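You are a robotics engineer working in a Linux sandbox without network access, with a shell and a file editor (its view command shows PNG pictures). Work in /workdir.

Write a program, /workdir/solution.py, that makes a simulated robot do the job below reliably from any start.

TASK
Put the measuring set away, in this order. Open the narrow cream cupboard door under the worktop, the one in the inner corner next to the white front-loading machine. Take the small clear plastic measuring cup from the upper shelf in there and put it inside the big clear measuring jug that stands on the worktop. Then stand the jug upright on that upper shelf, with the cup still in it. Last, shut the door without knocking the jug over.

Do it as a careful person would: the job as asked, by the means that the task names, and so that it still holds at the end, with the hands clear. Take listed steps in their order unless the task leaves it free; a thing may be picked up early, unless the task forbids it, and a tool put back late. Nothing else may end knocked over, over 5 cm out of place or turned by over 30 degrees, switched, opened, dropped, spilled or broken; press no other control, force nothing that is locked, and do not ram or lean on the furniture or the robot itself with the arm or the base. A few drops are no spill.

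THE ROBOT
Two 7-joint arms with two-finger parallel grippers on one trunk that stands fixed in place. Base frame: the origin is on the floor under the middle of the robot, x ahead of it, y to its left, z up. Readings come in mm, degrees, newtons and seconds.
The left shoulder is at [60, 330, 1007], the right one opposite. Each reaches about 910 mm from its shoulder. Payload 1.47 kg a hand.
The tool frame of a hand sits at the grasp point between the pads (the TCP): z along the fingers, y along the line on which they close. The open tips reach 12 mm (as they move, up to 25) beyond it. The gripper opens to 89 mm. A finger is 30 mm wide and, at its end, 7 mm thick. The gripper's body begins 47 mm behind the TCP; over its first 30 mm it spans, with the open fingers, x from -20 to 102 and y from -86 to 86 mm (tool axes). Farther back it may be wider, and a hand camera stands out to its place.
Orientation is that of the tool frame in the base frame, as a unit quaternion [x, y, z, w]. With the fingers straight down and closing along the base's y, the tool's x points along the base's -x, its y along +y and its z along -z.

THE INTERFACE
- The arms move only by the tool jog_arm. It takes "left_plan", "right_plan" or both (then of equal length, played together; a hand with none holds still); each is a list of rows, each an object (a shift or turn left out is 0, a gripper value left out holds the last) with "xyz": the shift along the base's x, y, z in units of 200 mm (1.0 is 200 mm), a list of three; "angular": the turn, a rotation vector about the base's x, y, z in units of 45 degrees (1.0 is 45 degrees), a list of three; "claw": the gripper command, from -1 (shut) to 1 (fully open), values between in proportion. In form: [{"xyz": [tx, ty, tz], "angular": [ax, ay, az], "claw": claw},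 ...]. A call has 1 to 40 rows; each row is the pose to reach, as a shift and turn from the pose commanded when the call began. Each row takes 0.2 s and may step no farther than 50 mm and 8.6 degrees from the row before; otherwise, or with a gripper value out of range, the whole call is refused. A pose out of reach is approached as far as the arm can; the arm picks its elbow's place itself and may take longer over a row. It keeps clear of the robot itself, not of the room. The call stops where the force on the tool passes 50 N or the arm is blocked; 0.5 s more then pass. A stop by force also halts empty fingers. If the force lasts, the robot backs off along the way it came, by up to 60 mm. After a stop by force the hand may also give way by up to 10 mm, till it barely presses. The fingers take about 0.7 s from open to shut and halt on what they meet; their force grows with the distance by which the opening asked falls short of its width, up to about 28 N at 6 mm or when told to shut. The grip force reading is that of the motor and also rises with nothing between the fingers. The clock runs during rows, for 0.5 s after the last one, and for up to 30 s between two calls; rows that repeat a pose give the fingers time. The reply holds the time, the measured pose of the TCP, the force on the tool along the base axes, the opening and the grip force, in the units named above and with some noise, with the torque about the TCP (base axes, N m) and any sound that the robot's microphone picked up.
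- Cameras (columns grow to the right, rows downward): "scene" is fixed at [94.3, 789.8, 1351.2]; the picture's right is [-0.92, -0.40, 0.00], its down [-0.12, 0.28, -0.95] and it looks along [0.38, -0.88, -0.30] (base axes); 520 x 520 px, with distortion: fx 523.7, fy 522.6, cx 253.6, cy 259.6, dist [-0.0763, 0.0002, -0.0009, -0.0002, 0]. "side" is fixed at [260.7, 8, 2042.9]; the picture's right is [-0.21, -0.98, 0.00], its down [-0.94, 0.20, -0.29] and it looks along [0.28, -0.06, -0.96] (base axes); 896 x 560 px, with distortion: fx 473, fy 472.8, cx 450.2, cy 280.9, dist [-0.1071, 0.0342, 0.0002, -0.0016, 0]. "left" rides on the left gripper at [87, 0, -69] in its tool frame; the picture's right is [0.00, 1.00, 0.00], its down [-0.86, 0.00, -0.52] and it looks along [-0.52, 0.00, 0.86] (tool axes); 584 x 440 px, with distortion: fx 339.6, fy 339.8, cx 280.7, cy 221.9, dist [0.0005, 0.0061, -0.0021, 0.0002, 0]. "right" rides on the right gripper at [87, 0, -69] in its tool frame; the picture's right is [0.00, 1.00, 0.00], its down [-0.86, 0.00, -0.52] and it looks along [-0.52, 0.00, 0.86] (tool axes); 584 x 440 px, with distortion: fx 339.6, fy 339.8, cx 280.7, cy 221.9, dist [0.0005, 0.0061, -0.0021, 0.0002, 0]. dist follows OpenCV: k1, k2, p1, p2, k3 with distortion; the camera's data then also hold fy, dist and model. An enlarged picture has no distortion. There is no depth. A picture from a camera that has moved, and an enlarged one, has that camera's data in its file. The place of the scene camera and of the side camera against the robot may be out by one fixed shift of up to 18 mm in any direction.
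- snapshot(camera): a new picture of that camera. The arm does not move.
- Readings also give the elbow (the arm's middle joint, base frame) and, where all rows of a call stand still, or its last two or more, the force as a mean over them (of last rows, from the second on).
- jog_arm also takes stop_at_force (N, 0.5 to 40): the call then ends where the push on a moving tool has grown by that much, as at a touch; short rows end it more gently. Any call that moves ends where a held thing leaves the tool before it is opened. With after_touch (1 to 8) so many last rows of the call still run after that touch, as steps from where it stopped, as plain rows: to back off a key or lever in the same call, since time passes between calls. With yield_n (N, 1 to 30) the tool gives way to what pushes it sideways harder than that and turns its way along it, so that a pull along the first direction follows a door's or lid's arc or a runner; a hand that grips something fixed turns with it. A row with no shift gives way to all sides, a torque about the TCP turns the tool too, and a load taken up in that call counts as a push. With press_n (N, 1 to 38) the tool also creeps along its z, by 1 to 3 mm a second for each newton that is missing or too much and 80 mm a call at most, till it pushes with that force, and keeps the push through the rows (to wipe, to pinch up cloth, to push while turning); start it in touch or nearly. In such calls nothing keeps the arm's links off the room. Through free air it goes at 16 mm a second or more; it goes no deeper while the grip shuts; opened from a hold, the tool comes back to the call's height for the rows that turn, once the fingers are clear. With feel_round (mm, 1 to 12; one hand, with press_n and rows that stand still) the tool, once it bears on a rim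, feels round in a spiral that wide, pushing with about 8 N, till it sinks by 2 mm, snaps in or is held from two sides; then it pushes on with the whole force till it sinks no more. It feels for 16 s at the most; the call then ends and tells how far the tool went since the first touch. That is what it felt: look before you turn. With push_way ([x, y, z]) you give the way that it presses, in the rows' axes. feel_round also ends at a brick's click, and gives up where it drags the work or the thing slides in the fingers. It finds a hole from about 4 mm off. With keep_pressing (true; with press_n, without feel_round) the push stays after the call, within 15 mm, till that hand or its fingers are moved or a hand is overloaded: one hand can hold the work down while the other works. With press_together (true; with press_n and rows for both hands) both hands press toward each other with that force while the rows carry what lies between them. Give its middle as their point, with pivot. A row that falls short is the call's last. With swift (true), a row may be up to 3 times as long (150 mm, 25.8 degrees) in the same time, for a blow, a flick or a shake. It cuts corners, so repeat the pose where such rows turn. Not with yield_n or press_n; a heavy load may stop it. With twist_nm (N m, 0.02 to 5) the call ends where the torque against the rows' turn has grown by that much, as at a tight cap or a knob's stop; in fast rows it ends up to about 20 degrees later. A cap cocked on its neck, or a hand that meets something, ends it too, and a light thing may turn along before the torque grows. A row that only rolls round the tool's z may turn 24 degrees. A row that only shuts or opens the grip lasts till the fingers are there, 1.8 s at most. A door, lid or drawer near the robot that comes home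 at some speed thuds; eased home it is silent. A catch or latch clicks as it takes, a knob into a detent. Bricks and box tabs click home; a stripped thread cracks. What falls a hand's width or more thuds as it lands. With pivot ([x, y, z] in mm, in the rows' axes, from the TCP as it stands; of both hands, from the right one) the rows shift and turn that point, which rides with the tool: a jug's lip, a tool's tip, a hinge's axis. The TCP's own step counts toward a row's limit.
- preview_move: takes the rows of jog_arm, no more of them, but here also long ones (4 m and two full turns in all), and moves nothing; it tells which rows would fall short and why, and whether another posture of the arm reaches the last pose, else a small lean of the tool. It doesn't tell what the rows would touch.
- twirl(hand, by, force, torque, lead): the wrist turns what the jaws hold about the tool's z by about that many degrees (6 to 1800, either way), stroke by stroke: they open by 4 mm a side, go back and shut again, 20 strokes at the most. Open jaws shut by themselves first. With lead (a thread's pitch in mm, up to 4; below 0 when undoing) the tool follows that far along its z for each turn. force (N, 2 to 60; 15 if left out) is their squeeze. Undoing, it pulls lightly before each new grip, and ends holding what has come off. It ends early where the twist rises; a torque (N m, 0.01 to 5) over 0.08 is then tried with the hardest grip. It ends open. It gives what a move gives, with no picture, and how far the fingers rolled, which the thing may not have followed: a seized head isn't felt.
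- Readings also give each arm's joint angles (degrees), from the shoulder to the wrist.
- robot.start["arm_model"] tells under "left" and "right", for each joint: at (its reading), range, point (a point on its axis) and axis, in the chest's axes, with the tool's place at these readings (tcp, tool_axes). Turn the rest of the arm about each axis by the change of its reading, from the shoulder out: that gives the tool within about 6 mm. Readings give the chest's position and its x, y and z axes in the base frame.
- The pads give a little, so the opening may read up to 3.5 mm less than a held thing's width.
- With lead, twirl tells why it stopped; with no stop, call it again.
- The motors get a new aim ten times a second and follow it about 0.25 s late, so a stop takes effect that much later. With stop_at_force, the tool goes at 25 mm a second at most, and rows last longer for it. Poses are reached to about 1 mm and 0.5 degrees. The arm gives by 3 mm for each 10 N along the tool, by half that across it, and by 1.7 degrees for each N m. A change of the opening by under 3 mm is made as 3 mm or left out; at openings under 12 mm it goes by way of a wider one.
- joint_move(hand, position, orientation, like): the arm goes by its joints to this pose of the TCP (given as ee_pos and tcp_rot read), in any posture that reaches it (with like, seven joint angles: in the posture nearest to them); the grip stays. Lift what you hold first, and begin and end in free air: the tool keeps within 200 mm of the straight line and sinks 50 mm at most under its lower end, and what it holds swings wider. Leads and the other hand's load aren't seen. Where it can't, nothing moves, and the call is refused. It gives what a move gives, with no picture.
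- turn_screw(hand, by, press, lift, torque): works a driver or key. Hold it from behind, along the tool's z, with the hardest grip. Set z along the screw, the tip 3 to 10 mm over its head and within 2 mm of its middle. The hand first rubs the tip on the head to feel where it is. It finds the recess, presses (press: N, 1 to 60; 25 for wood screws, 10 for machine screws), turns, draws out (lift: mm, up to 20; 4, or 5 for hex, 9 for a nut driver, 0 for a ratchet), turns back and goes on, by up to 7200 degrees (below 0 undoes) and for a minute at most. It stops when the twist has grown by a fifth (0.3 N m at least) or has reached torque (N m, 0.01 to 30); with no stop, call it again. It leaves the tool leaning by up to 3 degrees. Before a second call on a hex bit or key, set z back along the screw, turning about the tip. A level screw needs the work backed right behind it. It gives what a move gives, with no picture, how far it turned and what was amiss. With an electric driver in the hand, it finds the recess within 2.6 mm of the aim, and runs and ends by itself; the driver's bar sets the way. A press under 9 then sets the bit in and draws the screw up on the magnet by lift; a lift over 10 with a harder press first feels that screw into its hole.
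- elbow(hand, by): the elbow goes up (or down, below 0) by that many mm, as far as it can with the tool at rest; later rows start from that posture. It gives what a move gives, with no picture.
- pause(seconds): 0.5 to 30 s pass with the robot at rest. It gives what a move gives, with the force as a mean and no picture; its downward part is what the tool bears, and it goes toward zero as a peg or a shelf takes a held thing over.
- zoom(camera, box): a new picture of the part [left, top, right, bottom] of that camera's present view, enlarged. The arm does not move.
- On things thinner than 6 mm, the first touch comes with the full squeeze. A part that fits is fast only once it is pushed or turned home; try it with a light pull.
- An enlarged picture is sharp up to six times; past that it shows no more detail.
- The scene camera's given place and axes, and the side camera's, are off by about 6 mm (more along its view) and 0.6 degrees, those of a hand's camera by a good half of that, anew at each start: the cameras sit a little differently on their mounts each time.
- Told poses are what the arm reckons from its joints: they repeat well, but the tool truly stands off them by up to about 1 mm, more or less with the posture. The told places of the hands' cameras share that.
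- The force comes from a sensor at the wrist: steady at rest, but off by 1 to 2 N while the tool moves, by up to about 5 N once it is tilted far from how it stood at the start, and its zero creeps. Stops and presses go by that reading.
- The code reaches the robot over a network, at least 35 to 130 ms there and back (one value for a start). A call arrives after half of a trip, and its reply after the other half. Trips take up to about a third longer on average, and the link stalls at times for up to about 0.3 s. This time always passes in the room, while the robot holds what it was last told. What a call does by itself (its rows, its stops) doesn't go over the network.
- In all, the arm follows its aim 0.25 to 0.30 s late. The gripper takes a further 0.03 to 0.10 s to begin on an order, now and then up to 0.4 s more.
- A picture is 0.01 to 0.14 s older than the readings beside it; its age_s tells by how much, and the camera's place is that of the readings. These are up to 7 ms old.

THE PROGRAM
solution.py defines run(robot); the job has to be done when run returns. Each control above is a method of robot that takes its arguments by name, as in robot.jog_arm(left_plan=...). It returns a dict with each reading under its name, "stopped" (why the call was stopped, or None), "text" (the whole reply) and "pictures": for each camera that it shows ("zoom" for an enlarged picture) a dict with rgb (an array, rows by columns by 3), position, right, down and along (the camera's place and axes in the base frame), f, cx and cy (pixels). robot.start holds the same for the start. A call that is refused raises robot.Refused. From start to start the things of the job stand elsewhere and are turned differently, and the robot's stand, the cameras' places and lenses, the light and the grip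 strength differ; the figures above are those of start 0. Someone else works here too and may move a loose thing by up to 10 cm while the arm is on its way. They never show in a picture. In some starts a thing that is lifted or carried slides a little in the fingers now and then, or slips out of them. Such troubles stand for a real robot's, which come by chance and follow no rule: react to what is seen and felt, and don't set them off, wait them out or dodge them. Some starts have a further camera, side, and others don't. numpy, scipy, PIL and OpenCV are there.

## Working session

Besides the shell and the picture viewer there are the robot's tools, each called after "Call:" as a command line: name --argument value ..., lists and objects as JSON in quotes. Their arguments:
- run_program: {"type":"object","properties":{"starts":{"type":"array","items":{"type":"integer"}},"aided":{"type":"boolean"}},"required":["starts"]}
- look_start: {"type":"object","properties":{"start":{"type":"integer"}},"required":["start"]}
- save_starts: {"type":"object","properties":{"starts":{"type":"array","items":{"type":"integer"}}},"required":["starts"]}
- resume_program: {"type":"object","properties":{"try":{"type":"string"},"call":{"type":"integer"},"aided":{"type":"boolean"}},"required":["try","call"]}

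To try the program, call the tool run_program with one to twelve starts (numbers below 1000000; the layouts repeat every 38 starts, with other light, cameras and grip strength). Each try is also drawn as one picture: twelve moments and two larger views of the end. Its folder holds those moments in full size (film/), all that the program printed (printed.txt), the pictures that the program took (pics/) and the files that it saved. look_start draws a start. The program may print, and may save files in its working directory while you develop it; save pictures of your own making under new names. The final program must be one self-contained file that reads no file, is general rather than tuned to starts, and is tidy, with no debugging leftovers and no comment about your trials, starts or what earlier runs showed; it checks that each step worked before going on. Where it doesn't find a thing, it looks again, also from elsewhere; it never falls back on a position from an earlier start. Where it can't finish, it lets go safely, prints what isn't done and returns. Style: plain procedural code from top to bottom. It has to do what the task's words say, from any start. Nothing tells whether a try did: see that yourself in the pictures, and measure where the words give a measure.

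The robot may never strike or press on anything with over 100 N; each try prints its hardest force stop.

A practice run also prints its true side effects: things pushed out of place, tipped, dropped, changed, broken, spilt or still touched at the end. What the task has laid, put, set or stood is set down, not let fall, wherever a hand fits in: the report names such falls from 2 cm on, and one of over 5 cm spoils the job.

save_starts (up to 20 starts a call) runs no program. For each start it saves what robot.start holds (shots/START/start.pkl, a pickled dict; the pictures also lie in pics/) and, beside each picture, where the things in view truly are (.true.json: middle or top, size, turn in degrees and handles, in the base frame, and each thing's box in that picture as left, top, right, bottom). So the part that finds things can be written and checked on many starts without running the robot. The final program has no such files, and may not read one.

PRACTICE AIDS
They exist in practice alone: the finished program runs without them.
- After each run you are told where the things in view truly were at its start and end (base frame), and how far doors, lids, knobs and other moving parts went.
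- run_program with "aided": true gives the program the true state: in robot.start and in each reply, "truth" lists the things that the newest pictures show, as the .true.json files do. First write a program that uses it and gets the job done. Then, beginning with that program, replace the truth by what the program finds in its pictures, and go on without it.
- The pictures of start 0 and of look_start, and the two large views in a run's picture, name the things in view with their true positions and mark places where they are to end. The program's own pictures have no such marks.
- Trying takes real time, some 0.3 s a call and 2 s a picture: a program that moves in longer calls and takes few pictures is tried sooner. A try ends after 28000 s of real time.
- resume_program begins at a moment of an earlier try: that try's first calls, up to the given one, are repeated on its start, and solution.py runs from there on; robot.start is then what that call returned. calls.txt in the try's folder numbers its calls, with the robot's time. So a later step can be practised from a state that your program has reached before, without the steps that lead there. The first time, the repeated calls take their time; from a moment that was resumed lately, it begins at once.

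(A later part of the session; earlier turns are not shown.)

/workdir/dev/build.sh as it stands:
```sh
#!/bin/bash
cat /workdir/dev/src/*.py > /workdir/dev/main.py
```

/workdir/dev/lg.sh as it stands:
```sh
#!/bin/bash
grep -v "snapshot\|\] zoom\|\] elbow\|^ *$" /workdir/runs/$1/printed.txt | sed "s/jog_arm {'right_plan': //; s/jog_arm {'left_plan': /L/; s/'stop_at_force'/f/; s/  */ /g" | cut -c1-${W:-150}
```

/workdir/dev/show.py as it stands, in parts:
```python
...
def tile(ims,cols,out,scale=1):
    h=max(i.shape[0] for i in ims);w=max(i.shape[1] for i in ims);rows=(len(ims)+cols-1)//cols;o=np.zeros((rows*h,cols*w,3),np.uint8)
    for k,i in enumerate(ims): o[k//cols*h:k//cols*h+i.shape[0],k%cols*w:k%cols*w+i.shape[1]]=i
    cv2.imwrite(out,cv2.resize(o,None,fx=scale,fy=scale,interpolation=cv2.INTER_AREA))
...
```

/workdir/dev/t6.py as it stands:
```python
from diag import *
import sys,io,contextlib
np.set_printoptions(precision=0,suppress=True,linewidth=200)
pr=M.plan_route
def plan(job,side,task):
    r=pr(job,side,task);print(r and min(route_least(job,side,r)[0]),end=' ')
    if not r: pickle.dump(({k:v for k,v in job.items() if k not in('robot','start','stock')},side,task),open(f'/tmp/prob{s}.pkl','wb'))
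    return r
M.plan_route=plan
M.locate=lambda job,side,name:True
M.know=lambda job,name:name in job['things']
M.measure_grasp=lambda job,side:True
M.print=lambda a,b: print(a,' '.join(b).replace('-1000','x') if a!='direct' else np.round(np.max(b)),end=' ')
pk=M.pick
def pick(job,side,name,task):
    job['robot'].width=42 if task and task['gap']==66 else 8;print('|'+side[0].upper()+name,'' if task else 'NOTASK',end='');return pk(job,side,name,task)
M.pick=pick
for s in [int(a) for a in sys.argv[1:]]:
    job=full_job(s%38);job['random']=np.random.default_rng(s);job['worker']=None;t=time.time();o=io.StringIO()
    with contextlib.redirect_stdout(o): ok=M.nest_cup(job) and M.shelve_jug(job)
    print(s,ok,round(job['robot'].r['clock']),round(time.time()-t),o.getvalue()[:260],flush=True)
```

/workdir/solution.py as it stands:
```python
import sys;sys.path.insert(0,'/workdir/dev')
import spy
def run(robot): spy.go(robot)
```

```bash
cd /workdir; ls runs | tail -8; for s in 4 5; do echo ==== $s; W=170 dev/lg.sh 026_start$s | grep -v "^ \[" ; done
```

```text
025_start11
025_start15
025_start4
025_start5
026_start21
026_start22
026_start4
026_start5
==== 4
>> survey
 FIT[0] fit_room [728.8 13.7 0. ] yaw -45 tilt 0 q 1.35 share 0.61 
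>> search jug 936.0 0
 options left look_task (546, 99) 0.8
 options right look_task (527, 102) 0.6
 options left parking_task (596, 90) 0.3
 route left 596 ([65], 473) 0.2
 route right 527 ([60], 684) 0.2
 FIT[5] fit_standing jug [ 129.3 -219.9 936. ] yaw -117 tilt 0 q 0.52 share 1.00 | true [ 123. -225.1] z 936.0 yaw -118 tilt 0
 FIT[6] fit_standing jug [ 127.9 -222. 936. ] yaw -118 tilt 0 q 0.65 share 1.00 | true [ 123. -225.1] z 936.0 yaw -118 tilt 0
<< search None
<< survey True
>> open_door
 options left knob_task (330, 44) 0.4
 options right knob_task (462, 47) 0.4
 route right 462 ([45], 395) 0.2
 FIT[9] refine_room [ 0. -0.2 0. ] yaw 0 tilt 0 q 1.15 share 1.00 
 options left widen_task (358, 45) 0.7
 options right widen_task (374, 45) 0.6
 route right 374 ([55, 82, 35], 1047) 1.0
<< open_door True
>> nest_cup
>> search cup 533.0 0
 options left look_task (521, 99) 0.4
 options right look_task (531, 98) 0.4
 route right 531 ([46, 55], 765) 0.5
 FIT[29] fit_standing cup [ 144.5 -116.3 533. ] yaw 0 tilt 0 q 0.38 share 1.00 | true [ 147.8 -121.7] z 533.0 tilt 0
 FIT[30] fit_standing cup [ 147.3 -119.7 533. ] yaw 0 tilt 0 q 0.48 share 1.00 | true [ 147.8 -121.7] z 533.0 tilt 0
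<< search None
 options left cup_side_task None 0.4
 options left cup_side_task None 0.2
 options left cup_side_task None 0.2
 options left cup_side_task None 0.2
 options right cup_side_task (343, 61) 0.4
 options right cup_side_task (320, 63) 0.4
 options right cup_side_task (401, 54) 0.5
 options right cup_side_task (470, 58) 0.5
>> fetch_cup
 options right cup_side_task (320, 52) 0.4
 options right worktop_task (570, 30) 0.4
 route right 570 ([37, 34, 37], 823) 1.6
>> pick right cup
 route right 23 ([53, 58, 38, 55, 46, 36, 42], 2755) 2.1
 FIT[44] fit_standing cup [ 147.8 -122.3 533. ] yaw 0 tilt 0 q 0.36 share 1.00 | true [ 147.8 -121.7] z 533.0 tilt 0
 FIT[45] fit_standing cup [ 147.4 -122.5 533. ] yaw 0 tilt 0 q 0.38 share 1.00 | true [ 147.8 -121.7] z 533.0 tilt 0
<< pick True
>> set_aside right
 options right worktop_task (517, 30) 0.4
 route right 517 ([61, 56, 34, 39, 39], 1624) 2.6
>> lower right 66.0
<< lower True
 FIT[64] fit_standing cup [ 85.4 -391. 936. ] yaw 21 tilt 0 q 0.77 share 1.00 | true [ 83.5 -391.1] z 936.0 tilt 0
 FIT[65] fit_standing cup [ 85.3 -391.2 936. ] yaw 21 tilt 0 q 0.75 share 1.00 | true [ 83.5 -391.1] z 936.0 tilt 0
<< set_aside True
<< fetch_cup True
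 options right into_jug_task (250, 50) 0.3
>> lower_cup_into_jug
 options right cup_top_task (557, 48) 0.3
>> pick right cup
 route right 557 ([33], 692) 0.2
 FIT[71] fit_standing cup [ 85. -393.1 936. ] yaw 21 tilt 0 q 0.85 share 0.94 | true [ 83.5 -391.1] z 936.0 tilt 0
 FIT[72] fit_standing cup [ 84.7 -392.4 936. ] yaw 21 tilt 0 q 0.70 share 0.99 | true [ 83.5 -391.1] z 936.0 tilt 0
<< pick True
 FIT[78] fit_held cup [ 84.6 -392.8 1011.8] yaw 21 tilt 1 q 1.07 share 0.38 | true [ 84.2 -391.8] z 1009.0 tilt 1
 in hand moved [-0.6 0. 1.5] [ 0.7 -0.9 0. ] 
 options right into_jug_task (331, 52) 0.3
 route right 331 ([51, 46, 26], 1318) 2.3
 FIT[84] fit_standing jug [ 123.9 -226.6 936. ] yaw -118 tilt 0 q 0.54 share 0.97 | true [ 123. -224.9] z 936.0 yaw -118 tilt 0
>> lower right 0
<< lower True
 FIT[89] fit_standing cup [ 124.7 -228.8 940. ] yaw -26 tilt 0 q 0.95 share 1.00 | true [ 125.9 -227. ] z 940.0 tilt 0
 FIT[90] fit_standing cup [ 124.4 -228.3 940. ] yaw -26 tilt 0 q 0.83 share 1.00 | true [ 125.9 -227. ] z 940.0 tilt 0
<< lower_cup_into_jug None
<< nest_cup True
>> shelve_jug
 options right shelf_task (450, 30) 0.7
 options right shelf_task (470, 30) 0.7
 options right shelf_task (740, 30) 1.0
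 options right jug_task (583, 44) 0.3
 route right 450 ([50, 44, 44, 39, 22], 1642) 4.2
>> pick right jug
 route right 62 ([34, 25, 41, 43], 1479) 1.6
 FIT[101] fit_standing jug [ 122.4 -223.3 936. ] yaw -117 tilt 0 q 0.80 share 1.00 | true [ 123. -224.9] z 936.0 yaw -118 tilt 0
<< pick True
 options right shelf_task (320, 30) 0.5
 route right 320 ([44, 39, 23], 1425) 2.2
 FIT[114] fit_held jug [ -12.5 -127.6 667.2] yaw -147 tilt 4 q 0.64 share 0.68 | true [ -6.4 -121.8] z 662.0 yaw -147 tilt 3
 in hand moved [ 9.7 2.7 -3.5] [ 0.5 -3.7 -1.2] error [3. 0.4 1.6] [-0. -0. -0.2]
>> lower right 48.0
<< lower True
 FIT[119] fit_standing jug [ 235.3 -153.8 533. ] yaw -157 tilt 0 q 0.71 share 1.00 | true [ 230.3 -154.4] z 533.0 yaw -156 tilt 0
 FIT[120] fit_standing jug [ 234.5 -153.2 533. ] yaw -157 tilt 0 q 0.73 share 1.00 | true [ 230.3 -154.4] z 533.0 yaw -156 tilt 0
<< shelve_jug True
>> shut_door
 options left shut_task (429, 66) 1.0
 options right shut_task (530, 46) 1.0
 route right 530 ([28, 40, 44, 43, 51], 2770) 2.7
 options right parking_task (583, 90) 0.3
 route right 583 ([35, 36, 76], 1233) 0.9
<< shut_door True
END real 891 clock 338.6
==== 5
>> survey
 FIT[0] fit_room [728.7 15. 0. ] yaw -45 tilt 0 q 1.52 share 0.62 
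>> search jug 936.0 0
 options left look_task (556, 102) 0.6
 options right look_task (530, 106) 0.7
 options right parking_task (595, 89) 0.6
 route right 595 ([67], 469) 0.4
 route left 556 ([59], 542) 0.2
 FIT[4] fit_standing jug [ 255.2 -132.6 936. ] yaw 104 tilt 0 q 0.73 share 1.00 | true [ 256.2 -132.7] z 936.0 yaw 104 tilt 0
 FIT[5] fit_standing jug [ 254.1 -134.6 936. ] yaw 103 tilt 0 q 0.86 share 1.00 | true [ 256.2 -132.7] z 936.0 yaw 104 tilt 0
<< search None
<< survey True
>> open_door
 options left knob_task (344, 46) 0.4
 options right knob_task (434, 47) 0.4
 route left 344 ([48, 42], 951) 0.6
 FIT[10] refine_room [ 0. -2.8 0. ] yaw 0 tilt 0 q 1.04 share 1.00 
 options left widen_task (384, 45) 0.7
 options right widen_task (376, 44) 0.6
 route left 384 ([49, 35], 724) 0.9
<< open_door True
>> nest_cup
>> search cup 533.0 0
 options left look_task (506, 85) 0.3
 options right look_task (526, 93) 0.3
 route left 506 ([46, 40], 919) 0.7
 FIT[29] fit_standing cup [ 295.2 -108.9 533. ] yaw 0 tilt 0 q 0.37 share 1.00 | true [ 295.8 -103.2] z 533.0 tilt 0
 FIT[30] fit_standing cup [ 296.1 -105.8 533. ] yaw 0 tilt 0 q 0.37 share 1.00 | true [ 295.8 -103.2] z 533.0 tilt 0
<< search None
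 options left cup_side_task None 0.4
 options left cup_side_task None 0.3
 options left cup_side_task None 0.3
 options left cup_side_task None 0.3
 options right cup_side_task (323, 67) 0.4
 options right cup_side_task (344, 58) 0.8
 options right cup_side_task (462, 54) 0.7
 options right cup_side_task (455, 54) 0.5
 options left parking_task (597, 91) 0.2
 route left 597 ([37], 1125) 0.2
>> fetch_cup
 options right cup_side_task None 0.4
>> draw_cup_near
 options right cover_task (557, 49) 1.6
 options right cover_task (503, 48) 1.4
 options right jug_task None 0.2
 options right jug_task None 0.2
 options right worktop_task (435, 30) 0.3
 route right 503 ([39, 38, 44, 26, 51, 38, 28, 20, 34], 3584) 5.1
>> restage_jug
 options right jug_task (162, 58) 0.3
>> pick right jug
 route right 162 ([84, 66, 41], 881) 0.6
 FIT[42] fit_standing jug [ 257.6 -129.3 936. ] yaw 103 tilt 0 q 1.12 share 0.92 | true [ 256.2 -129.9] z 936.0 yaw 104 tilt 0
<< pick True
>> set_aside right
 options right worktop_task (976, 30) 0.6
 route right 976 ([42, 42, 38, 51, 43], 1803) 2.6
>> lower right 48.0
<< lower True
 FIT[62] fit_standing jug [ 67.7 -276.7 936. ] yaw -157 tilt 0 q 0.86 share 0.88 | true [ 69.2 -276.7] z 936.0 yaw -157 tilt 0
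<< set_aside True
<< restage_jug None
<< draw_cup_near True
<< fetch_cup True
>> fetch_cup
 options right cup_side_task None 0.4
>> draw_cup_near
 options right cover_task (310, 51) 0.8
 options right cover_task (260, 47) 0.8
 options right jug_task (588, 39) 0.3
 route right 310 ([66, 42, 42, 43], 1942) 2.3
>> pick right jug
 route right 109 ([58, 62, 39], 1255) 0.9
 FIT[69] fit_standing jug [ 70.3 -277.6 936. ] yaw -156 tilt 0 q 0.77 share 1.00 | true [ 69.2 -276.7] z 936.0 yaw -157 tilt 0
<< pick True
>> cover_and_draw right
 options right cover_task (337, 49) 0.7
 route right 337 ([74, 42, 37], 1216) 1.7
 FIT[79] fit_held jug [ 38.3 -228.3 783.1] yaw -174 tilt 173 q 0.83 share 0.71 | true [ 31.5 -229.7] z 626.0 yaw -175 tilt 171
 in hand moved [ 5.5 -0.6 -2.7] [-0.1 -1.5 0.3] error [ 3.2 -0. -2.4] [ 0.1 -1.5 -0.6]
 FIT[81] fit_standing cup [ 224.8 -198.6 533. ] yaw 0 tilt 0 q 0.00 share 0.00 | true [ 295.8 -103.2] z 533.0 tilt 0
<< cover_and_draw None
>> set_aside right
 options right worktop_task (769, 30) 0.5
 route right 769 ([35, 35, 42, 51], 1221) 2.6
 FIT[91] fit_held jug [ 115. -343.7 1014.8] yaw 161 tilt 1 q 0.59 share 0.72 | true [ 115.8 -341.6] z 1011.0 yaw 163 tilt 2
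 in hand moved [-3.1 2.7 4.1] [ 0.2 1.2 -1.5] error [1.3 2.1 0.9] [ 0. -0. -1.7]
>> lower right 48.0
<< lower True
 FIT[96] fit_standing jug [ 117.3 -339.1 936. ] yaw 165 tilt 0 q 0.66 share 0.90 | true [ 115.2 -336.2] z 936.0 yaw 165 tilt 0
<< set_aside True
<< draw_cup_near True
<< fetch_cup True
>> fetch_cup
 options right cup_side_task (479, 59) 0.5
 options right worktop_task (1213, 30) 0.8
 route right 1213 ([36, 35, 39, 55], 899) 1.7
>> pick right cup
 route right 44 ([37], 611) 0.2
 FIT[102] fit_standing cup [ 176.6 -178. 533. ] yaw 0 tilt 0 q 0.37 share 1.00 | true [ 176.2 -177.4] z 533.0 tilt 0
 FIT[103] fit_standing cup [ 177. -180.8 533. ] yaw 0 tilt 0 q 0.46 share 1.00 | true [ 176.2 -177.4] z 533.0 tilt 0
<< pick True
>> set_aside right
 options right worktop_task (701, 30) 0.5
 route right 701 ([25, 35, 51, 52], 830) 1.8
>> lower right 66.0
<< lower True
 FIT[120] fit_standing cup [ 33.1 -213.1 936. ] yaw -13 tilt 0 q 0.90 share 1.00 | true [ 32. -209.8] z 936.0 tilt 0
 FIT[121] fit_standing cup [ 32.5 -212.9 936. ] yaw -13 tilt 0 q 0.82 share 1.00 | true [ 32. -209.8] z 936.0 tilt 0
<< set_aside True
<< fetch_cup True
 options right into_jug_task (494, 62) 0.3
>> lower_cup_into_jug
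 options right cup_top_task (569, 48) 0.3
>> pick right cup
 route right 569 ([48, 48], 597) 0.9
 FIT[127] fit_standing cup [ 32.6 -213.2 936. ] yaw -13 tilt 0 q 0.88 share 0.94 | true [ 32. -209.8] z 936.0 tilt 0
 FIT[128] fit_standing cup [ 32.2 -212.6 936. ] yaw -13 tilt 0 q 0.80 share 1.00 | true [ 32. -209.8] z 936.0 tilt 0
<< pick True
 FIT[134] fit_held cup [ 33.6 -211.8 1007.9] yaw -13 tilt 0 q 0.95 share 0.40 | true [ 32.7 -210.5] z 1009.0 tilt 2
 in hand moved [ 1.3 0.7 -2.1] [ 0.5 -0.3 0. ] 
 options right into_jug_task (526, 62) 0.3
 route right 526 ([47, 49, 63, 22], 1329) 2.4
 FIT[142] fit_standing jug [ 115.8 -336.8 936. ] yaw 165 tilt 0 q 0.81 share 0.93 | true [ 115.2 -336.2] z 936.0 yaw 165 tilt 0
>> lower right 0
<< lower True
 FIT[147] fit_standing cup [ 117.6 -339.2 940. ] yaw 79 tilt 0 q 0.88 share 1.00 | true [ 115.4 -337.2] z 940.0 tilt 0
 FIT[148] fit_standing cup [ 117.9 -339.3 940. ] yaw 79 tilt 0 q 0.77 share 1.00 | true [ 115.4 -337.2] z 940.0 tilt 0
<< lower_cup_into_jug None
<< nest_cup True
>> shelve_jug
 options right shelf_task (356, 30) 0.6
 options right shelf_task (590, 30) 0.7
 options right shelf_task (765, 30) 1.0
 options right jug_task (588, 44) 0.3
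 route right 356 ([30, 37, 38, 31, 38], 1095) 3.2
>> pick right jug
 route right 232 ([31], 558) 0.2
 FIT[153] fit_standing jug [ 118.6 -341.1 936. ] yaw 166 tilt 0 q 0.70 share 1.00 | true [ 116.7 -337. ] z 936.0 yaw 167 tilt 0
<< pick True
 options right shelf_task (349, 30) 0.5
 route right 349 ([71, 44, 35], 802) 1.7
 FIT[163] fit_held jug [ 50.2 -233.2 651.3] yaw -168 tilt 1 q 0.81 share 0.69 | true [ 53.8 -228.9] z 651.0 yaw -166 tilt 0
 in hand moved [ 7.3 -0.4 0.5] [-0.1 -1. 0.2] error [ 3.5 2.9 -0.4] [-0. -1.3 -1.3]
>> lower right 48.0
<< lower True
 FIT[168] fit_standing jug [ 186.8 -204.5 533. ] yaw -170 tilt 0 q 0.82 share 1.00 | true [ 184.9 -202.5] z 533.0 yaw -171 tilt 0
 FIT[169] fit_standing jug [ 186.5 -204.8 533. ] yaw -170 tilt 0 q 0.84 share 1.00 | true [ 184.9 -202.5] z 533.0 yaw -171 tilt 0
<< shelve_jug True
>> shut_door
 options left shut_task (414, 64) 0.9
 options right shut_task (505, 53) 0.9
 route right 505 ([37, 42, 61], 834) 0.6
 options right parking_task (597, 90) 0.2
 route right 597 ([49, 64], 1266) 0.7
<< shut_door True
END real 1311 clock 448.1
```

```bash
cd /workdir; dev/build.sh; cp dev/main.py solution.py; python -c "import solution; print('ok')"
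```

```text
ok
```

```bash
cd /workdir; cmp dev/main.py solution.py && echo same; for s in 21 22; do echo ==== $s; W=170 dev/lg.sh 026_start$s | grep "FIT\|STOP\|END\|in hand\|CRASH" ; done
```

```text
same
==== 21
 FIT[0] fit_room [834.7 50.8 0. ] yaw -45 tilt 0 q 1.47 share 0.73 
 FIT[5] fit_standing jug [ 207.5 -269.2 936. ] yaw -109 tilt 0 q 0.44 share 1.00 | true [ 207.1 -272.6] z 936.0 yaw -109 tilt 0
 FIT[6] fit_standing jug [ 206.6 -272.6 936. ] yaw -110 tilt 0 q 0.51 share 1.00 | true [ 207.1 -272.6] z 936.0 yaw -109 tilt 0
 FIT[11] refine_room [ 0. -0.2 0. ] yaw 0 tilt 0 q 1.38 share 1.00 
 FIT[31] fit_standing cup [ 100.1 -109.6 533. ] yaw 0 tilt 0 q 0.32 share 1.00 | true [ 97.6 -105.6] z 533.0 tilt 0
 FIT[32] fit_standing cup [ 99. -105.4 533. ] yaw 0 tilt 0 q 0.49 share 1.00 | true [ 97.6 -105.6] z 533.0 tilt 0
 FIT[47] fit_standing cup [ 97.1 -100.5 533. ] yaw 0 tilt 0 q 0.34 share 1.00 | true [ 97.6 -105.6] z 533.0 tilt 0
 FIT[48] fit_standing cup [ 96.4 -101.2 533. ] yaw 0 tilt 0 q 0.38 share 1.00 | true [ 97.6 -105.6] z 533.0 tilt 0
 [62] 21, f: 2.5} t 159.9 p [ 64.8 -404.5 991. ] F [-1.1 1.8 -0.7] gap 44.4 STOP stopped in row 18 (right hand): the force on the tool changed by as much as was asked; th
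 FIT[65] fit_standing cup [ 68.9 -405. 936. ] yaw -77 tilt 0 q 0.72 share 1.00 | true [ 66.2 -406.8] z 936.0 tilt 0
 FIT[66] fit_standing cup [ 67.7 -405. 936. ] yaw -77 tilt 0 q 0.61 share 1.00 | true [ 66.2 -406.8] z 936.0 tilt 0
 FIT[73] fit_standing jug [ 205.8 -268.7 936. ] yaw -110 tilt 0 q 0.97 share 0.55 | true [ 207.1 -272.4] z 936.0 yaw -109 tilt 0
 [84] 20, f: 7} t 203.7 p [ 98.1 -490.3 1060.3] F [-0.4 0.6 -0.3] gap 7.6 STOP stopped in row 18 (right hand): the force on the tool changed by as much as was asked; the 
 FIT[87] fit_standing jug [ 71. -537.4 936. ] yaw 172 tilt 0 q 0.95 share 0.52 | true [ 69.1 -540.1] z 936.0 yaw 171 tilt 0
 FIT[95] fit_standing cup [ 67.7 -405. 936. ] yaw -77 tilt 0 q 0.73 share 0.87 | true [ 66.2 -406.8] z 936.0 tilt 0
 FIT[96] fit_standing cup [ 67.5 -404.8 936. ] yaw -77 tilt 0 q 0.58 share 0.90 | true [ 66.2 -406.8] z 936.0 tilt 0
 FIT[102] fit_held cup [ 67.1 -404.6 1011.1] yaw -77 tilt 1 q 0.97 share 0.36 | true [ 66.9 -407.5] z 1009.0 tilt 2
 in hand moved [-0.5 -0.2 1.6] [-1.2 0.9 -0. ] 
 FIT[106] fit_standing jug [ 69.7 -539.1 936. ] yaw 171 tilt 0 q 0.58 share 1.00 | true [ 69.1 -540.1] z 936.0 yaw 171 tilt 0
 [108] 29, f: 2.5} t 247.9 p [ 71.8 -539.3 1022.2] F [-0.4 -0.5 0.1] gap 16.0 STOP stopped in row 26 (right hand): the force on the tool changed by as much as was asked; 
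 FIT[111] fit_standing cup [ 73. -539.4 940. ] yaw -163 tilt 0 q 0.69 share 1.00 | true [ 70.4 -539.8] z 940.0 tilt 0
 FIT[112] fit_standing cup [ 72.3 -539.8 940. ] yaw -163 tilt 0 q 0.60 share 1.00 | true [ 70.4 -539.8] z 940.0 tilt 0
 FIT[121] fit_standing jug [ 73.4 -536.3 936. ] yaw 172 tilt 0 q 0.53 share 1.00 | true [ 69.1 -539.9] z 936.0 yaw 171 tilt 0
 FIT[134] fit_held jug [ -19.4 -211.7 642.3] yaw -158 tilt 0 q 0.52 share 0.69 | true [ -20.6 -213.8] z 642.0 yaw -158 tilt 0
 in hand moved [ 2.8 2.6 -0.2] [ 0.4 -0.2 -1.2] error [-3. -1.8 0.1] [0. 0. 0.4]
 [136] 18, f: 7} t 312.6 p [ 87.3 -176.1 616.3] F [0.6 2.5 0.4] gap 21.6 STOP stopped in row 16 (right hand): the force on the tool changed by as much as was asked; the c
 FIT[139] fit_standing jug [ 187.6 -154.3 533. ] yaw -169 tilt 0 q 0.62 share 1.00 | true [ 186. -159.4] z 533.0 yaw -169 tilt 0
 FIT[140] fit_standing jug [ 187.3 -154.4 533. ] yaw -169 tilt 0 q 0.59 share 1.00 | true [ 186. -159.4] z 533.0 yaw -169 tilt 0
 [148] 15, f: 10} t 343.2 p [ -30.2 -246.2 864.8] F [-0.6 1.2 -0.7] gap 0.0 STOP stopped in row 14 (right hand): the force on the tool changed by as much as was asked; th
END real 1004 clock 359.8
==== 22
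 FIT[0] fit_room [ 801.8 -124.9 0. ] yaw -45 tilt 0 q 1.59 share 0.68 
 FIT[4] fit_standing jug [ 87.5 -342.3 936. ] yaw -170 tilt 0 q 0.61 share 1.00 | true [ 89.2 -342.4] z 936.0 yaw -170 tilt 0
 FIT[5] fit_standing jug [ 86.9 -343.1 936. ] yaw -171 tilt 0 q 0.71 share 1.00 | true [ 89.2 -342.4] z 936.0 yaw -170 tilt 0
 FIT[8] refine_room [ 0. -5.8 0. ] yaw 0 tilt 0 q 0.46 share 1.00 
 FIT[28] fit_standing cup [ 195. -211.1 533. ] yaw 0 tilt 0 q 0.36 share 1.00 | true [ 193.5 -208.3] z 533.0 tilt 0
 FIT[29] fit_standing cup [ 195.4 -206.6 533. ] yaw 0 tilt 0 q 0.52 share 1.00 | true [ 193.5 -208.3] z 533.0 tilt 0
 FIT[40] fit_standing cup [ 154.5 -256.5 533. ] yaw 0 tilt 0 q 0.40 share 0.80 | true [ 151.9 -255.7] z 533.0 tilt 0
 FIT[41] fit_standing cup [ 143.6 -268. 533. ] yaw 0 tilt 0 q 0.39 share 0.80 | true [ 143.4 -265.6] z 533.0 tilt 0
 FIT[48] fit_standing cup [ 143.8 -268.9 533. ] yaw 0 tilt 0 q 0.38 share 1.00 | true [ 143.4 -265.6] z 533.0 tilt 0
 FIT[49] fit_standing cup [ 143.5 -268.7 533. ] yaw 0 tilt 0 q 0.49 share 1.00 | true [ 143.4 -265.6] z 533.0 tilt 0
 [63] 20, f: 2.5} t 162.5 p [ 115.7 -535.8 992.6] F [ 0.2 -1.5 0.4] gap 44.9 STOP stopped in row 17 (right hand): the force on the tool changed by as much as was asked; t
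 FIT[66] fit_standing cup [ 117.6 -538.9 936. ] yaw 6 tilt 0 q 0.82 share 1.00 | true [ 116.2 -535.1] z 936.0 tilt 0
 FIT[67] fit_standing cup [ 117.3 -538.7 936. ] yaw 6 tilt 0 q 0.64 share 1.00 | true [ 116.2 -535.1] z 936.0 tilt 0
 FIT[74] fit_standing cup [ 117.4 -535.9 936. ] yaw 6 tilt 0 q 0.95 share 0.88 | true [ 116.2 -535.1] z 936.0 tilt 0
 FIT[75] fit_standing cup [ 117.4 -535.3 936. ] yaw 6 tilt 0 q 0.89 share 0.88 | true [ 116.2 -535.1] z 936.0 tilt 0
 FIT[81] fit_held cup [ 113.9 -536. 1012.1] yaw 6 tilt 2 q 1.02 share 0.38 | true [ 117.6 -535.1] z 1010.0 tilt 1
 in hand moved [-2.8 -0.5 2. ] [-0.3 1.7 0. ] 
 FIT[90] fit_standing jug [ 87.1 -343.7 936. ] yaw -171 tilt 0 q 0.64 share 1.00 | true [ 89.2 -342.4] z 936.0 yaw -170 tilt 0
 [92] 29, f: 2.5} t 215.9 p [ 89.6 -343.8 1042.7] F [ 0.7 -0.1 -0.1] gap 16.3 STOP stopped in row 23 (right hand): the force on the tool changed by as much as was asked; 
 FIT[95] fit_standing cup [ 89. -345.3 940. ] yaw 116 tilt 0 q 0.86 share 1.00 | true [ 89.8 -343.5] z 940.0 tilt 0
 FIT[96] fit_standing cup [ 88.5 -344.6 940. ] yaw 116 tilt 0 q 0.80 share 1.00 | true [ 89.8 -343.5] z 940.0 tilt 0
 FIT[121] fit_standing jug [ 91.5 -343.9 936. ] yaw -170 tilt 0 q 0.83 share 1.00 | true [ 89.2 -342.4] z 936.0 yaw -170 tilt 0
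 FIT[137] fit_held jug [ 60.2 -191.6 638.6] yaw -160 tilt 4 q 0.74 share 0.73 | true [ 65.5 -186.5] z 635.0 yaw -158 tilt 3
 in hand moved [ 9.5 2.2 -5.9] [ 0.4 -4.3 -1. ] error [1.6 2.3 0.3] [-0.1 -0.3 -1.7]
 [139] 18, f: 7} t 317.3 p [ 89.1 -234. 616. ] F [ 1.7 -0.8 0.9] gap 21.8 STOP stopped in row 16 (right hand): the force on the tool changed by as much as was asked; the 
 FIT[142] fit_standing jug [ 184.1 -191. 533. ] yaw -154 tilt 0 q 0.84 share 0.86 | true [ 182.5 -189.8] z 533.0 yaw -154 tilt 0
 FIT[143] fit_standing jug [ 183.7 -190.9 533. ] yaw -154 tilt 0 q 0.81 share 0.90 | true [ 182.5 -189.8] z 533.0 yaw -154 tilt 0
 [154] 16, f: 10} t 355.8 p [ -29.5 -281.8 868.6] F [ 0.1 -1.1 0.3] gap 0.0 STOP stopped in row 15 (right hand): the force on the tool changed by as much as was asked; th
END real 951 clock 372.0
```

Call:
run_program --starts '[38,39]'

```text
start 38: the program ran to its end; ended at 443 s after 205 calls; force stops 0; side effects: none; picture: runs/027_start38/film.png
truly, at the start (base frame, mm): corner cupboard door middle [604.0, -120.0, 530.0], turned to 0.0 degrees (shut 0.0, open 72.0); measuring jug middle [779.0, -139.0, 1008.0], turned 95.0 degrees; potted thyme middle [558.0, -431.0, 1046.0], turned -135.0 degrees
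truly, at the end (base frame, mm): corner cupboard door middle [604.0, -120.0, 530.0], turned to -0.0 degrees (shut 0.0, open 72.0); egg water measure middle [723.0, -289.0, 575.0], turned 137.0 degrees; measuring jug middle [710.0, -279.0, 605.0], turned 145.0 degrees
truly, parts that move: corner cupboard door turns from 0 (shut) to 72 (open) degrees: 0 at the start, 0 to 69.9 on the way, -0 at the end; tumble dryer power button slides from 0 (shut) to 2 (open) mm: -0 at the start, -0 to -0 on the way, -0 at the end; tumble dryer start button slides from 0 (shut) to 2 (open) mm: -0 at the start, -0 to -0 on the way, -0 at the end; tumble dryer programme dial turns from 0 (shut) to 300 (open) degrees: -0 at the start, -0 to -0 on the way, -0 at the end; tumble dryer door turns from 0 (shut) to 100 (open) degrees: 0 at the start, 0 to 0 on the way, 0 at the end; dishwasher door turns from 0 (shut) to 88 (open) degrees: -0 at the start, -0 to -0 on the way, -0 at the end

start 39: the program ran to its end; ended at 304 s after 135 calls; force stops 0; side effects: none; picture: runs/027_start39/film.png
truly, at the start (base frame, mm): corner cupboard door middle [604.0, -190.0, 530.0], turned to 0.0 degrees (shut 0.0, open 72.0); measuring jug middle [652.0, -425.0, 1008.0], turned 160.0 degrees
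truly, at the end (base frame, mm): corner cupboard door middle [604.0, -190.0, 530.0], turned to -0.0 degrees (shut 0.0, open 72.0); egg water measure middle [715.0, -345.0, 575.0], turned 172.0 degrees; measuring jug middle [701.0, -331.0, 605.0], turned 141.0 degrees; top corner cupboard shelf top [823.0, -408.0, 533.0], turned -135.0 degrees
truly, parts that move: corner cupboard door turns from 0 (shut) to 72 (open) degrees: 0 at the start, 0 to 70 on the way, -0 at the end; tumble dryer start button slides from 0 (shut) to 2 (open) mm: -0 at the start, -0 to -0 on the way, -0 at the end; tumble dryer power button slides from 0 (shut) to 2 (open) mm: -0 at the start, -0 to -0 on the way, -0 at the end; tumble dryer programme dial turns from 0 (shut) to 300 (open) degrees: -0 at the start, -0 to -0 on the way, -0 at the end; tumble dryer door turns from 0 (shut) to 100 (open) degrees: 0 at the start, 0 to 0 on the way, 0 at the end; washing machine start button slides from 0 (shut) to 2 (open) mm: -0 at the start, -0 to -0 on the way, -0 at the end; dishwasher door turns from 0 (shut) to 88 (open) degrees: -0 at the start, -0 to -0 on the way, -0 at the end
```

View /workdir/runs/027_start38/film.png

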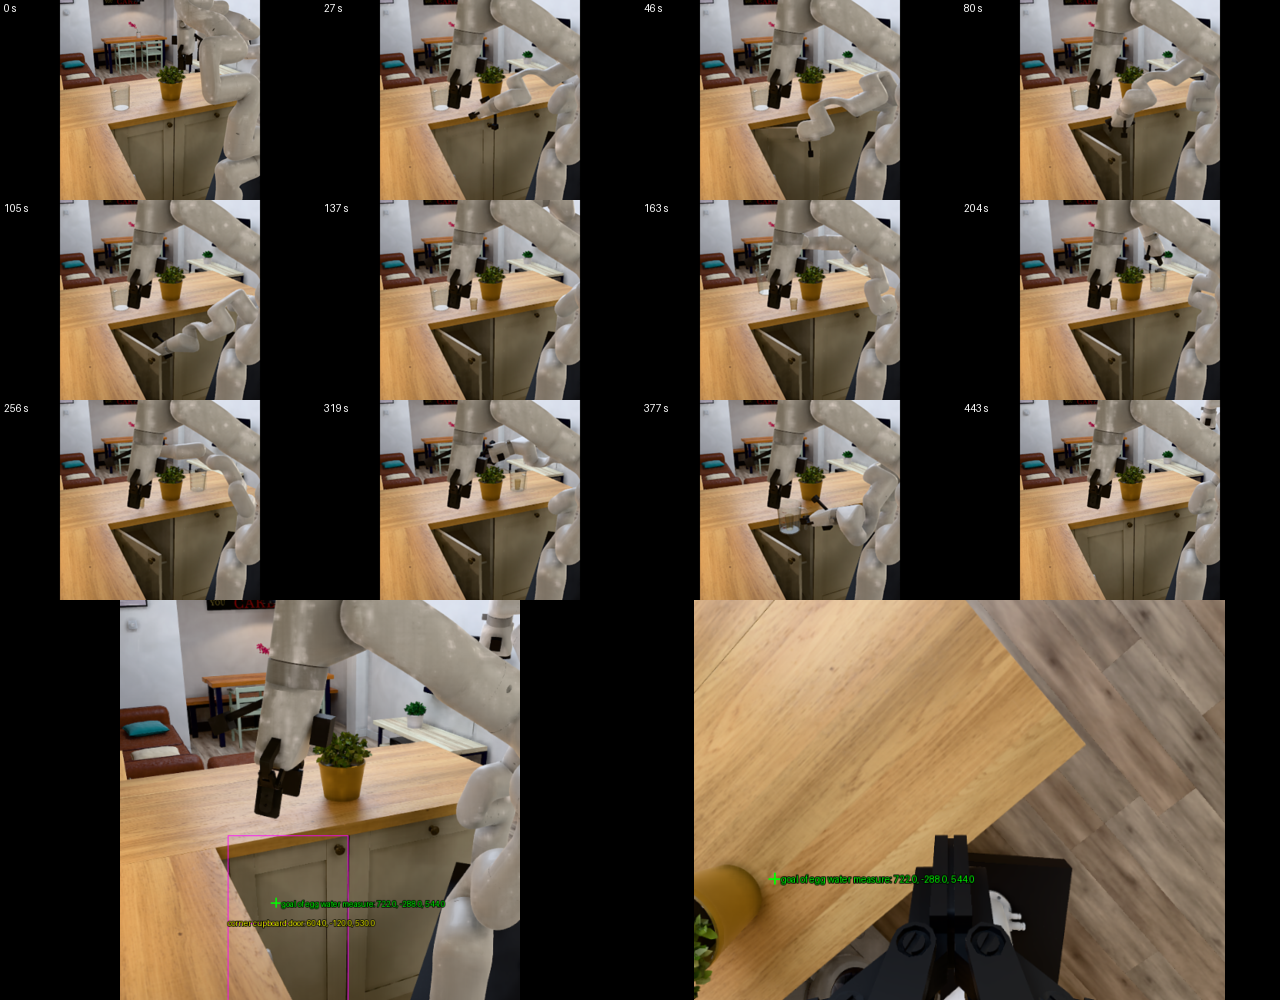

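```bash
cd /workdir; cat runs/027_start38/printed.txt runs/027_start39/printed.txt; ls runs/027_start38; W=220 dev/lg.sh 026_start22 | sed -n 30,75p
```

```text
calls.txt
film
film.png
pics
printed.txt
solution.py
 [15] L7} t 39.0 p [-172.9 -191.5 920.7] F [ 0.4 0.2 -0.1] gap 56.1 
 route left 534 ([34, 32], 691) 0.3
 [16] L1} t 40.6 p [-172.9 -191.4 921. ] F [ 0.3 0.4 -0.3] gap 0.0 
 [17] L16} t 44.5 p [ -46.4 -254.4 1017.7] F [0.1 0.1 0. ] gap 0.0 
 [19] L7} t 48.4 p [ -59.5 -284.7 980.3] F [ 0.6 -0.1 -0.4] gap 0.0 
 [22] L7} t 52.5 p [ -59.4 -285.1 889.2] F [0.5 0.5 0.1] gap 0.0 
 [23] L21} t 58.2 p [-266.6 -133.5 889. ] F [ 0.6 0.1 -0.3] gap 0.0 
 [24] L7} t 60.3 p [-258.4 -146.1 979.3] F [0.3 0. 0.1] gap 0.0 
<< open_door True
>> nest_cup
>> search cup 533.0 0
 options left look_task (510, 80) 0.4
 options right look_task (531, 84) 0.4
 route left 510 ([37], 516) 0.2
 [25] L1} t 62.9 p [-258.4 -146.1 979. ] F [ 0.6 -0.1 -0.3] gap 88.7 
 [26] L10} t 65.5 p [ -99.3 -219.3 880.7] F [-0.1 0.1 -0.1] gap 88.7 
 FIT[28] fit_standing cup [ 195. -211.1 533. ] yaw 0 tilt 0 q 0.36 share 1.00 | true [ 193.5 -208.3] z 533.0 tilt 0
 FIT[29] fit_standing cup [ 195.4 -206.6 533. ] yaw 0 tilt 0 q 0.52 share 1.00 | true [ 193.5 -208.3] z 533.0 tilt 0
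<< search None
 options left cup_side_task None 0.2
 options left cup_side_task None 0.2
 options left cup_side_task None 0.2
 options left cup_side_task None 0.2
 options right cup_side_task (350, 58) 0.4
 options right cup_side_task (369, 59) 0.4
 options right cup_side_task (417, 55) 0.5
 options right cup_side_task (349, 46) 0.4
 options left parking_task (589, 90) 0.2
 [30] L4} t 72.4 p [-119.4 -241.4 876.7] F [ 0.5 0.4 -0.1] gap 88.7 
 route left 589 ([61, 58, 69], 1175) 0.9
 [31] L7} t 75.4 p [-184.7 -280.6 866.6] F [ 0.4 0. -0.4] gap 88.7 
 [32] L29} t 81.8 p [-347.1 -234. 1088.1] F [ 0.5 -0.1 0. ] gap 88.7 
 [33] L18} t 86.1 p [-675.9 -28.2 1365.7] F [ 0.8 -0.1 0. ] gap 88.7 
>> fetch_cup
 options right cup_side_task (458, 43) 0.5
 options right worktop_task (696, 30) 0.4
 route right 696 ([50, 39, 37, 56, 43], 1252) 2.0
>> pick right cup
 route right 52 ([63, 57, 39], 1755) 0.8
 [34] 1} t 90.9 p [-206.4 -903.7 1352.5] F [ 0.7 -0.4 -0.2] gap 66.0 
 [35] 31} t 97.8 p [-266.1 -531.7 1319.6] F [ 0.6 -0.8 -0.2] gap 66.0 
 [36] 22} t 102.8 p [-198.4 -348.9 773.9] F [ 0.4 -1. 0. ] gap 66.0 
 [38] 27} t 110.0 p [ -51.1 -307.2 659. ] F [ 0.8 -1.2 -0.1] gap 66.0 
 [39] 10} t 112.8 p [ 119.8 -196.8 630.8] F [ 0.6 -0.6 0.2] gap 66.0 
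 FIT[40] fit_standing cup [ 154.5 -256.5 533. ] yaw 0 tilt 0 q 0.40 share 0.80 | true [ 151.9 -255.7] z 533.0 tilt 0
 FIT[41] fit_standing cup [ 143.6 -268. 533. ] yaw 0 tilt 0 q 0.39 share 0.80 | true [ 143.4 -265.6] z 533.0 tilt 0
```

```bash
cd /workdir; cat dev/show.py dev/data.py; cat dev/sim.py; cat dev/all6.sh; ls runs/026_start5 | head -80
```

```text
import sys,pickle,glob,cv2,numpy as np
def tile(ims,cols,out,scale=1):
    h=max(i.shape[0] for i in ims);w=max(i.shape[1] for i in ims);rows=(len(ims)+cols-1)//cols;o=np.zeros((rows*h,cols*w,3),np.uint8)
    for k,i in enumerate(ims): o[k//cols*h:k//cols*h+i.shape[0],k%cols*w:k%cols*w+i.shape[1]]=i
    cv2.imwrite(out,cv2.resize(o,None,fx=scale,fy=scale,interpolation=cv2.INTER_AREA))
if __name__=='__main__':
    ims=[]
    for n in sys.argv[2:]:
        f=glob.glob(f'/workdir/runs/{sys.argv[1]}/v{int(n):03d}_*.pkl')[0];i=pickle.load(open(f,'rb'))['rgb'][:,:,::-1].copy();cv2.putText(i,f.split('/')[-1],(5,20),0,.6,(0,0,255),2);ims.append(i)
    tile(ims,3 if len(ims)>4 else 2,'/workdir/dev/m1.png',.9)
from sim import *
import glob,cv2,mont
def views(name,runs='*'):
    for f in sorted(glob.glob(f'/workdir/runs/{runs}/v*_{name}.pkl')):
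        v=pickle.load(open(f,'rb'));v['file']=f;yield v
def true_jug(v): return true_things(v['layout'],v['truth'])['jug']
def true_cup(v):
    c=v['truth']['egg water measure'];return np.linalg.inv(room_of(v['layout']))@M.shift(*c['centre'][:2],c['foot_top_z'][0])
def plane(v,X,a,b,ra,rb,fix,res=0.3,g=10):
    A=np.arange(ra[0],ra[1],res);B=np.arange(rb[1],rb[0],-res);P=np.full((len(B),len(A),3),float(fix));P[...,a]=A[None];P[...,b]=B[:,None]
    im=M.sample(v['rgb'],M.project(v,P@X[:3,:3].T+X[:3,3]))[:,:,::-1].copy();o=im.copy()
    for k in range(-1000,1000,g):
        x=int((k-ra[0])/res);y=int((rb[1]-k)/res);c=(255,0,0) if k%(5*g)==0 else (255,255,0)
        cv2.line(o,(x,0),(x,9999),c,1);cv2.line(o,(0,y),(9999,y),c,1)
    im=cv2.addWeighted(im,.85,o,.15,0)
    for k in range(-1000,1000,5*g):
        cv2.putText(im,str(k),(int((k-ra[0])/res),12),0,.45,(0,0,255),1);cv2.putText(im,str(k),(0,int((rb[1]-k)/res)),0,.45,(0,0,255),1)
    return im
def draw(v,edges,X,col=(0,0,255),im=None,k=1):
    if im is None:
        im=v['rgb'][:,:,::-1].copy()
        if 'unhidden' in v: im[cv2.morphologyEx(v['unhidden'],cv2.MORPH_GRADIENT,np.ones((2,2)))>0]=(255,0,0)
        im=cv2.resize(im,None,fx=k,fy=k,interpolation=cv2.INTER_CUBIC)
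    eye=(np.linalg.inv(X)@v['pose'])[:3,3];s=sum(np.sign(((eye-edges[:,0])*edges[:,f]).sum(1)) for f in (2,3))
    for a,b in M.project(v,M.apply(X,edges[s!=0,:2])):
        if min(a.min(),b.min())>-5000: cv2.line(im,tuple((((a+.5)*k-.5)*16).astype(int)),tuple((((b+.5)*k-.5)*16).astype(int)),col,1,cv2.LINE_AA,4)
    return im
import re,os
MO=pickle.load(open('/workdir/dev/mounts.pkl','rb'))
def cal(v):
    if 'unhidden' in v: return v
    s=int(re.search(r'start(\d+)',v['file']).group(1));job={'base':np.linalg.inv(v['room']),'reading':v['reading'],'mounts':MO[s]}
    h=min(M.SIDES,key=lambda h:np.linalg.norm((M.tool_pose(job,h)@M.CAMERA-v['pose'])[:3,3]));P=v['room']@v['pose'];K=v['lens']
    pic={'rgb':v['rgb'],'f':K[0,0],'fy':K[1,1],'cx':K[0,2],'cy':K[1,2],'position':P[:3,3],'right':P[:3,0],'down':P[:3,1],'along':P[:3,2]}
    return {**v,**M.hand_view(job,h,pic),'tool':M.tool_pose(job,h),'gap':M.gap_of(job,h),'tag':v['file'].split('runs/')[1].replace('_start','s').replace('.pkl','')}
J={'random':np.random.default_rng(0)}
np.set_printoptions(precision=2,suppress=True,linewidth=200)
def stats(R):
    R=np.array(R);print('n',len(R));print('med',np.median(R,0));print('std',R.std(0));print('min',R.min(0));print('max',R.max(0))
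def label(im,t):
    cv2.putText(im,t,(4,18),0,.6,(0,255,255),2);return im
"""Kinematic stand-in for offline plan tests."""
import pickle,time,numpy as np,vis
import main as M
from scipy.spatial.transform import Rotation as Rot
def room_of(s):
    O,R=vis.kframe(s);X=np.eye(4);X[:3,:3]=R;X[:3,3]=O;return X
def new_job(robot,s):
    st=pickle.load(open(f'/workdir/shots/{s%38}/start.pkl','rb'))
    job={'robot':robot,'start':st,'reading':robot.start,'random':np.random.default_rng(s),'door':0.0,'things':{},'unseen':[],'held':None,'held gap':0,'travel gap':89,'parked':set(),'stock':{},'worker':None,'restaged':0,'turning over':False,'trodden':{h:[robot.start[h+'_joint angles']] for h in M.SIDES}}
    M.set_room(job,room_of(s));return job
class Fake:
    class Refused(Exception): pass
    def __init__(s,n):
        s.start=pickle.load(open(f'/workdir/shots/{n}/start.pkl','rb'));s.arms={h:M.upright_arm(s.start,h) for h in M.SIDES};s.r=dict(s.start);s.width=0;s.calls=0
    def put(s,h,q):
        X=M.forward(s.arms[h],q[None])[0][0];s.r[h+'_joint angles']=q.tolist();s.r[h+'_ee_pos']=X[:3,3].tolist();s.r[h+'_tcp_rot']=Rot.from_matrix(X[:3,:3]).as_quat().tolist()
    def jog_arm(s,**kw):
        s.r=r=dict(s.r);s.calls+=1;r['stopped']=None
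        for h in s.arms:
            if h+'_plan' not in kw: continue
            rows=kw[h+'_plan'];p=np.array(r[h+'_ee_pos']);T=Rot.from_quat(r[h+'_tcp_rot']).as_matrix()
            X=M.shift(*np.array([p+200*np.array(x.get('xyz',[0,0,0])) for x in [{}]+rows]).T);X[:,:3,:3]=[Rot.from_rotvec(45.*np.array(x.get('angular',[0,0,0])),degrees=True).as_matrix()@T for x in [{}]+rows]
            a,b=M.difference(X[:-1],X[1:]);assert len(rows)<=40 and np.linalg.norm(a,axis=1).max()<=50 and np.linalg.norm(b,axis=1).max()<=8.6
            s.put(h,M.follow(s.arms[h],np.array(r[h+'_joint angles']),X[None])[0][0,-1]);r['clock']=round(r['clock']+.2*len(rows)+.6,1)
            if 'claw' in rows[-1]: r[h+'_finger_gap']=max(s.width,(rows[-1]['claw']+1)*44.5)
        return r
    def elbow(s,hand,by):
        s.r=dict(s.r);a=s.arms[hand];q=np.array(s.r[hand+'_joint angles']);A=np.linspace(-120,120,241);s.calls+=1
        Q=M.old_swing(a,np.tile(q,(241,1)),A)[0][:,-1];s.put(hand,Q[np.argmin(np.abs(M.elbow_height(a,Q)-M.elbow_height(a,q[None])-by+4*np.sign(by)))]);s.r['clock']+=1.1;return s.r

def true_things(s,T=None):
    T=T or vis.truth(s);B=np.linalg.inv(room_of(s));out={}
    if 'measuring jug' in T:
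        j=T['measuring jug'];c=np.array(j['centre'],float);h=np.array(j['handles'][0],float)
        out['jug']=B@M.shift(c[0],c[1],936)@M.spin('z',np.degrees(np.arctan2(*(h-c)[1::-1])))@M.shift(x=-15.2)
    if 'potted thyme' in T: out['plant']=B@M.shift(*T['potted thyme']['centre'][:2],936)
    return out
exec('''def old_swing(arm, joints, amounts, steps=4):
    """The postures gone through as the elbow is raised (or lowered) by so many degrees of joint motion."""
    poses = forward(arm, joints)[0][:, None]
    postures, eases = [], []
    for _ in range(steps):
        free = raising(arm, joints)
        ahead = joints + free * amounts[:, None] / steps
        steep = elbow_height(arm, ahead + free) - elbow_height(arm, ahead) > 0.02
        steep &= elbow_height(arm, joints + free) - elbow_height(arm, joints) > 0.02
        posture, ease = follow(arm, np.where(steep[:, None], ahead, joints), poses)
        joints = posture[:, 0]
        postures.append(joints)
        eases.append(ease[:, 0])
    return np.stack(postures, 1), np.stack(eases, 1)


''',M.__dict__)
def route_least(job,side,r):
    P=r['postures'];arm=job['arms'][side];m=M.follow(arm,P[:-1],M.leg_poses(job,side,P[:-1],P[1:]))
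    p,e=(np.concatenate(x,1) for x in zip(m,M.swing(arm,m[0][:,-1],P[1:])));room,l=M.free_margins(job,side,p,e)
    return np.round(room.min(1)).astype(int).tolist(),round(l.sum())
#!/bin/bash
export OMP_NUM_THREADS=1; cd /workdir/dev; rm -f /tmp/prob* /tmp/o6_*; echo "$@" | tr ' ' '\n' | xargs -P2 -I{} sh -c 'timeout 250 python t6.py {} 2>&1 | tail -n 1 > /tmp/o6_{}'; sort -n /tmp/o6_* | sed 's/direct -1000.0 //g; s/direct 60.0 //g; s/\.0 / /g'
calls.txt
f000.jpg
f004.jpg
f005.jpg
f010.jpg
f029.jpg
f030.jpg
f042.jpg
f062.jpg
f069.jpg
f079.jpg
f081.jpg
f091.jpg
f096.jpg
f102.jpg
f103.jpg
f120.jpg
f121.jpg
f127.jpg
f128.jpg
f134.jpg
f142.jpg
f147.jpg
f148.jpg
f153.jpg
f163.jpg
f168.jpg
f169.jpg
film
film.png
job005_open_door.pkl
job023_nest_cup.pkl
job034_fetch_cup.pkl
job062_fetch_cup.pkl
job074_cover_and_draw.pkl
job096_fetch_cup.pkl
job121_lower_cup_into_jug.pkl
job148_shelve_jug.pkl
job169_shut_door.pkl
pics
printed.txt
solution.py
w000_fit_room.pkl
w004_fit_standing.pkl
w005_fit_standing.pkl
w010_refine_room.pkl
w029_fit_standing.pkl
w030_fit_standing.pkl
w042_fit_standing.pkl
w062_fit_standing.pkl
w069_fit_standing.pkl
w079_fit_held.pkl
w081_fit_standing.pkl
w091_fit_held.pkl
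w096_fit_standing.pkl
w102_fit_standing.pkl
w103_fit_standing.pkl
w120_fit_standing.pkl
w121_fit_standing.pkl
w127_fit_standing.pkl
w128_fit_standing.pkl
w134_fit_held.pkl
w142_fit_standing.pkl
w147_fit_standing.pkl
w148_fit_standing.pkl
w153_fit_standing.pkl
w163_fit_held.pkl
w168_fit_standing.pkl
w169_fit_standing.pkl
```

```bash
cd /workdir/dev; cat > fs.py <<'E'
"""fs.py RUN n n n: tile the overlays"""
import sys,cv2,show
ims=[cv2.imread(f'/workdir/runs/{sys.argv[1]}/f{int(n):03d}.jpg') for n in sys.argv[2:]]
show.tile(ims,3 if len(ims)>4 else 2,'/workdir/dev/m1.png',.9)
E
python fs.py 026_start5 29 30 79 81; W=200 ./lg.sh 026_start5 | grep -A16 ">> cover_and_draw"
```

```text
>> cover_and_draw right
 options right cover_task (337, 49) 0.7
 route right 337 ([74, 42, 37], 1216) 1.7
 [75] 28} t 199.8 p [-203.1 -259. 1167.7] F [ 0.1 -0.4 -2. ] gap 21.6 
 [76] 15} t 203.3 p [-283.4 -367.6 883.3] F [ 0.4 -0.1 -1.7] gap 21.6 
 [77] 14} t 206.7 p [ -69.7 -238.9 729.4] F [-0.1 -0.6 -1.9] gap 21.6 
 FIT[79] fit_held jug [ 38.3 -228.3 783.1] yaw -174 tilt 173 q 0.83 share 0.71 | true [ 31.5 -229.7] z 626.0 yaw -175 tilt 171
 in hand moved [ 5.5 -0.6 -2.7] [-0.1 -1.5 0.3] error [ 3.2 -0. -2.4] [ 0.1 -1.5 -0.6]
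 [80] 18} t 213.0 p [ 157.8 -136.4 727.4] F [ 0.1 -0.6 -1.9] gap 21.6 
 FIT[81] fit_standing cup [ 224.8 -198.6 533. ] yaw 0 tilt 0 q 0.00 share 0.00 | true [ 295.8 -103.2] z 533.0 tilt 0
 [82] 5} t 215.1 p [ 201.9 -127. 726.2] F [ 0.6 -0.6 -2. ] gap 21.6 
 [83] 5, f: 2.5} t 218.5 p [ 208.4 -125.1 660.1] F [-0.1 -0.4 -1.8] gap 21.6 
 [84] 34} t 225.9 p [ 59.9 -196.1 727.8] F [ 0.4 -0.6 -2.4] gap 21.6 
<< cover_and_draw None
>> set_aside right
 options right worktop_task (769, 30) 0.5
 [85] 4} t 227.8 p [ 67.8 -196.6 756.5] F [-0. -0.4 -2.2] gap 21.6 
```

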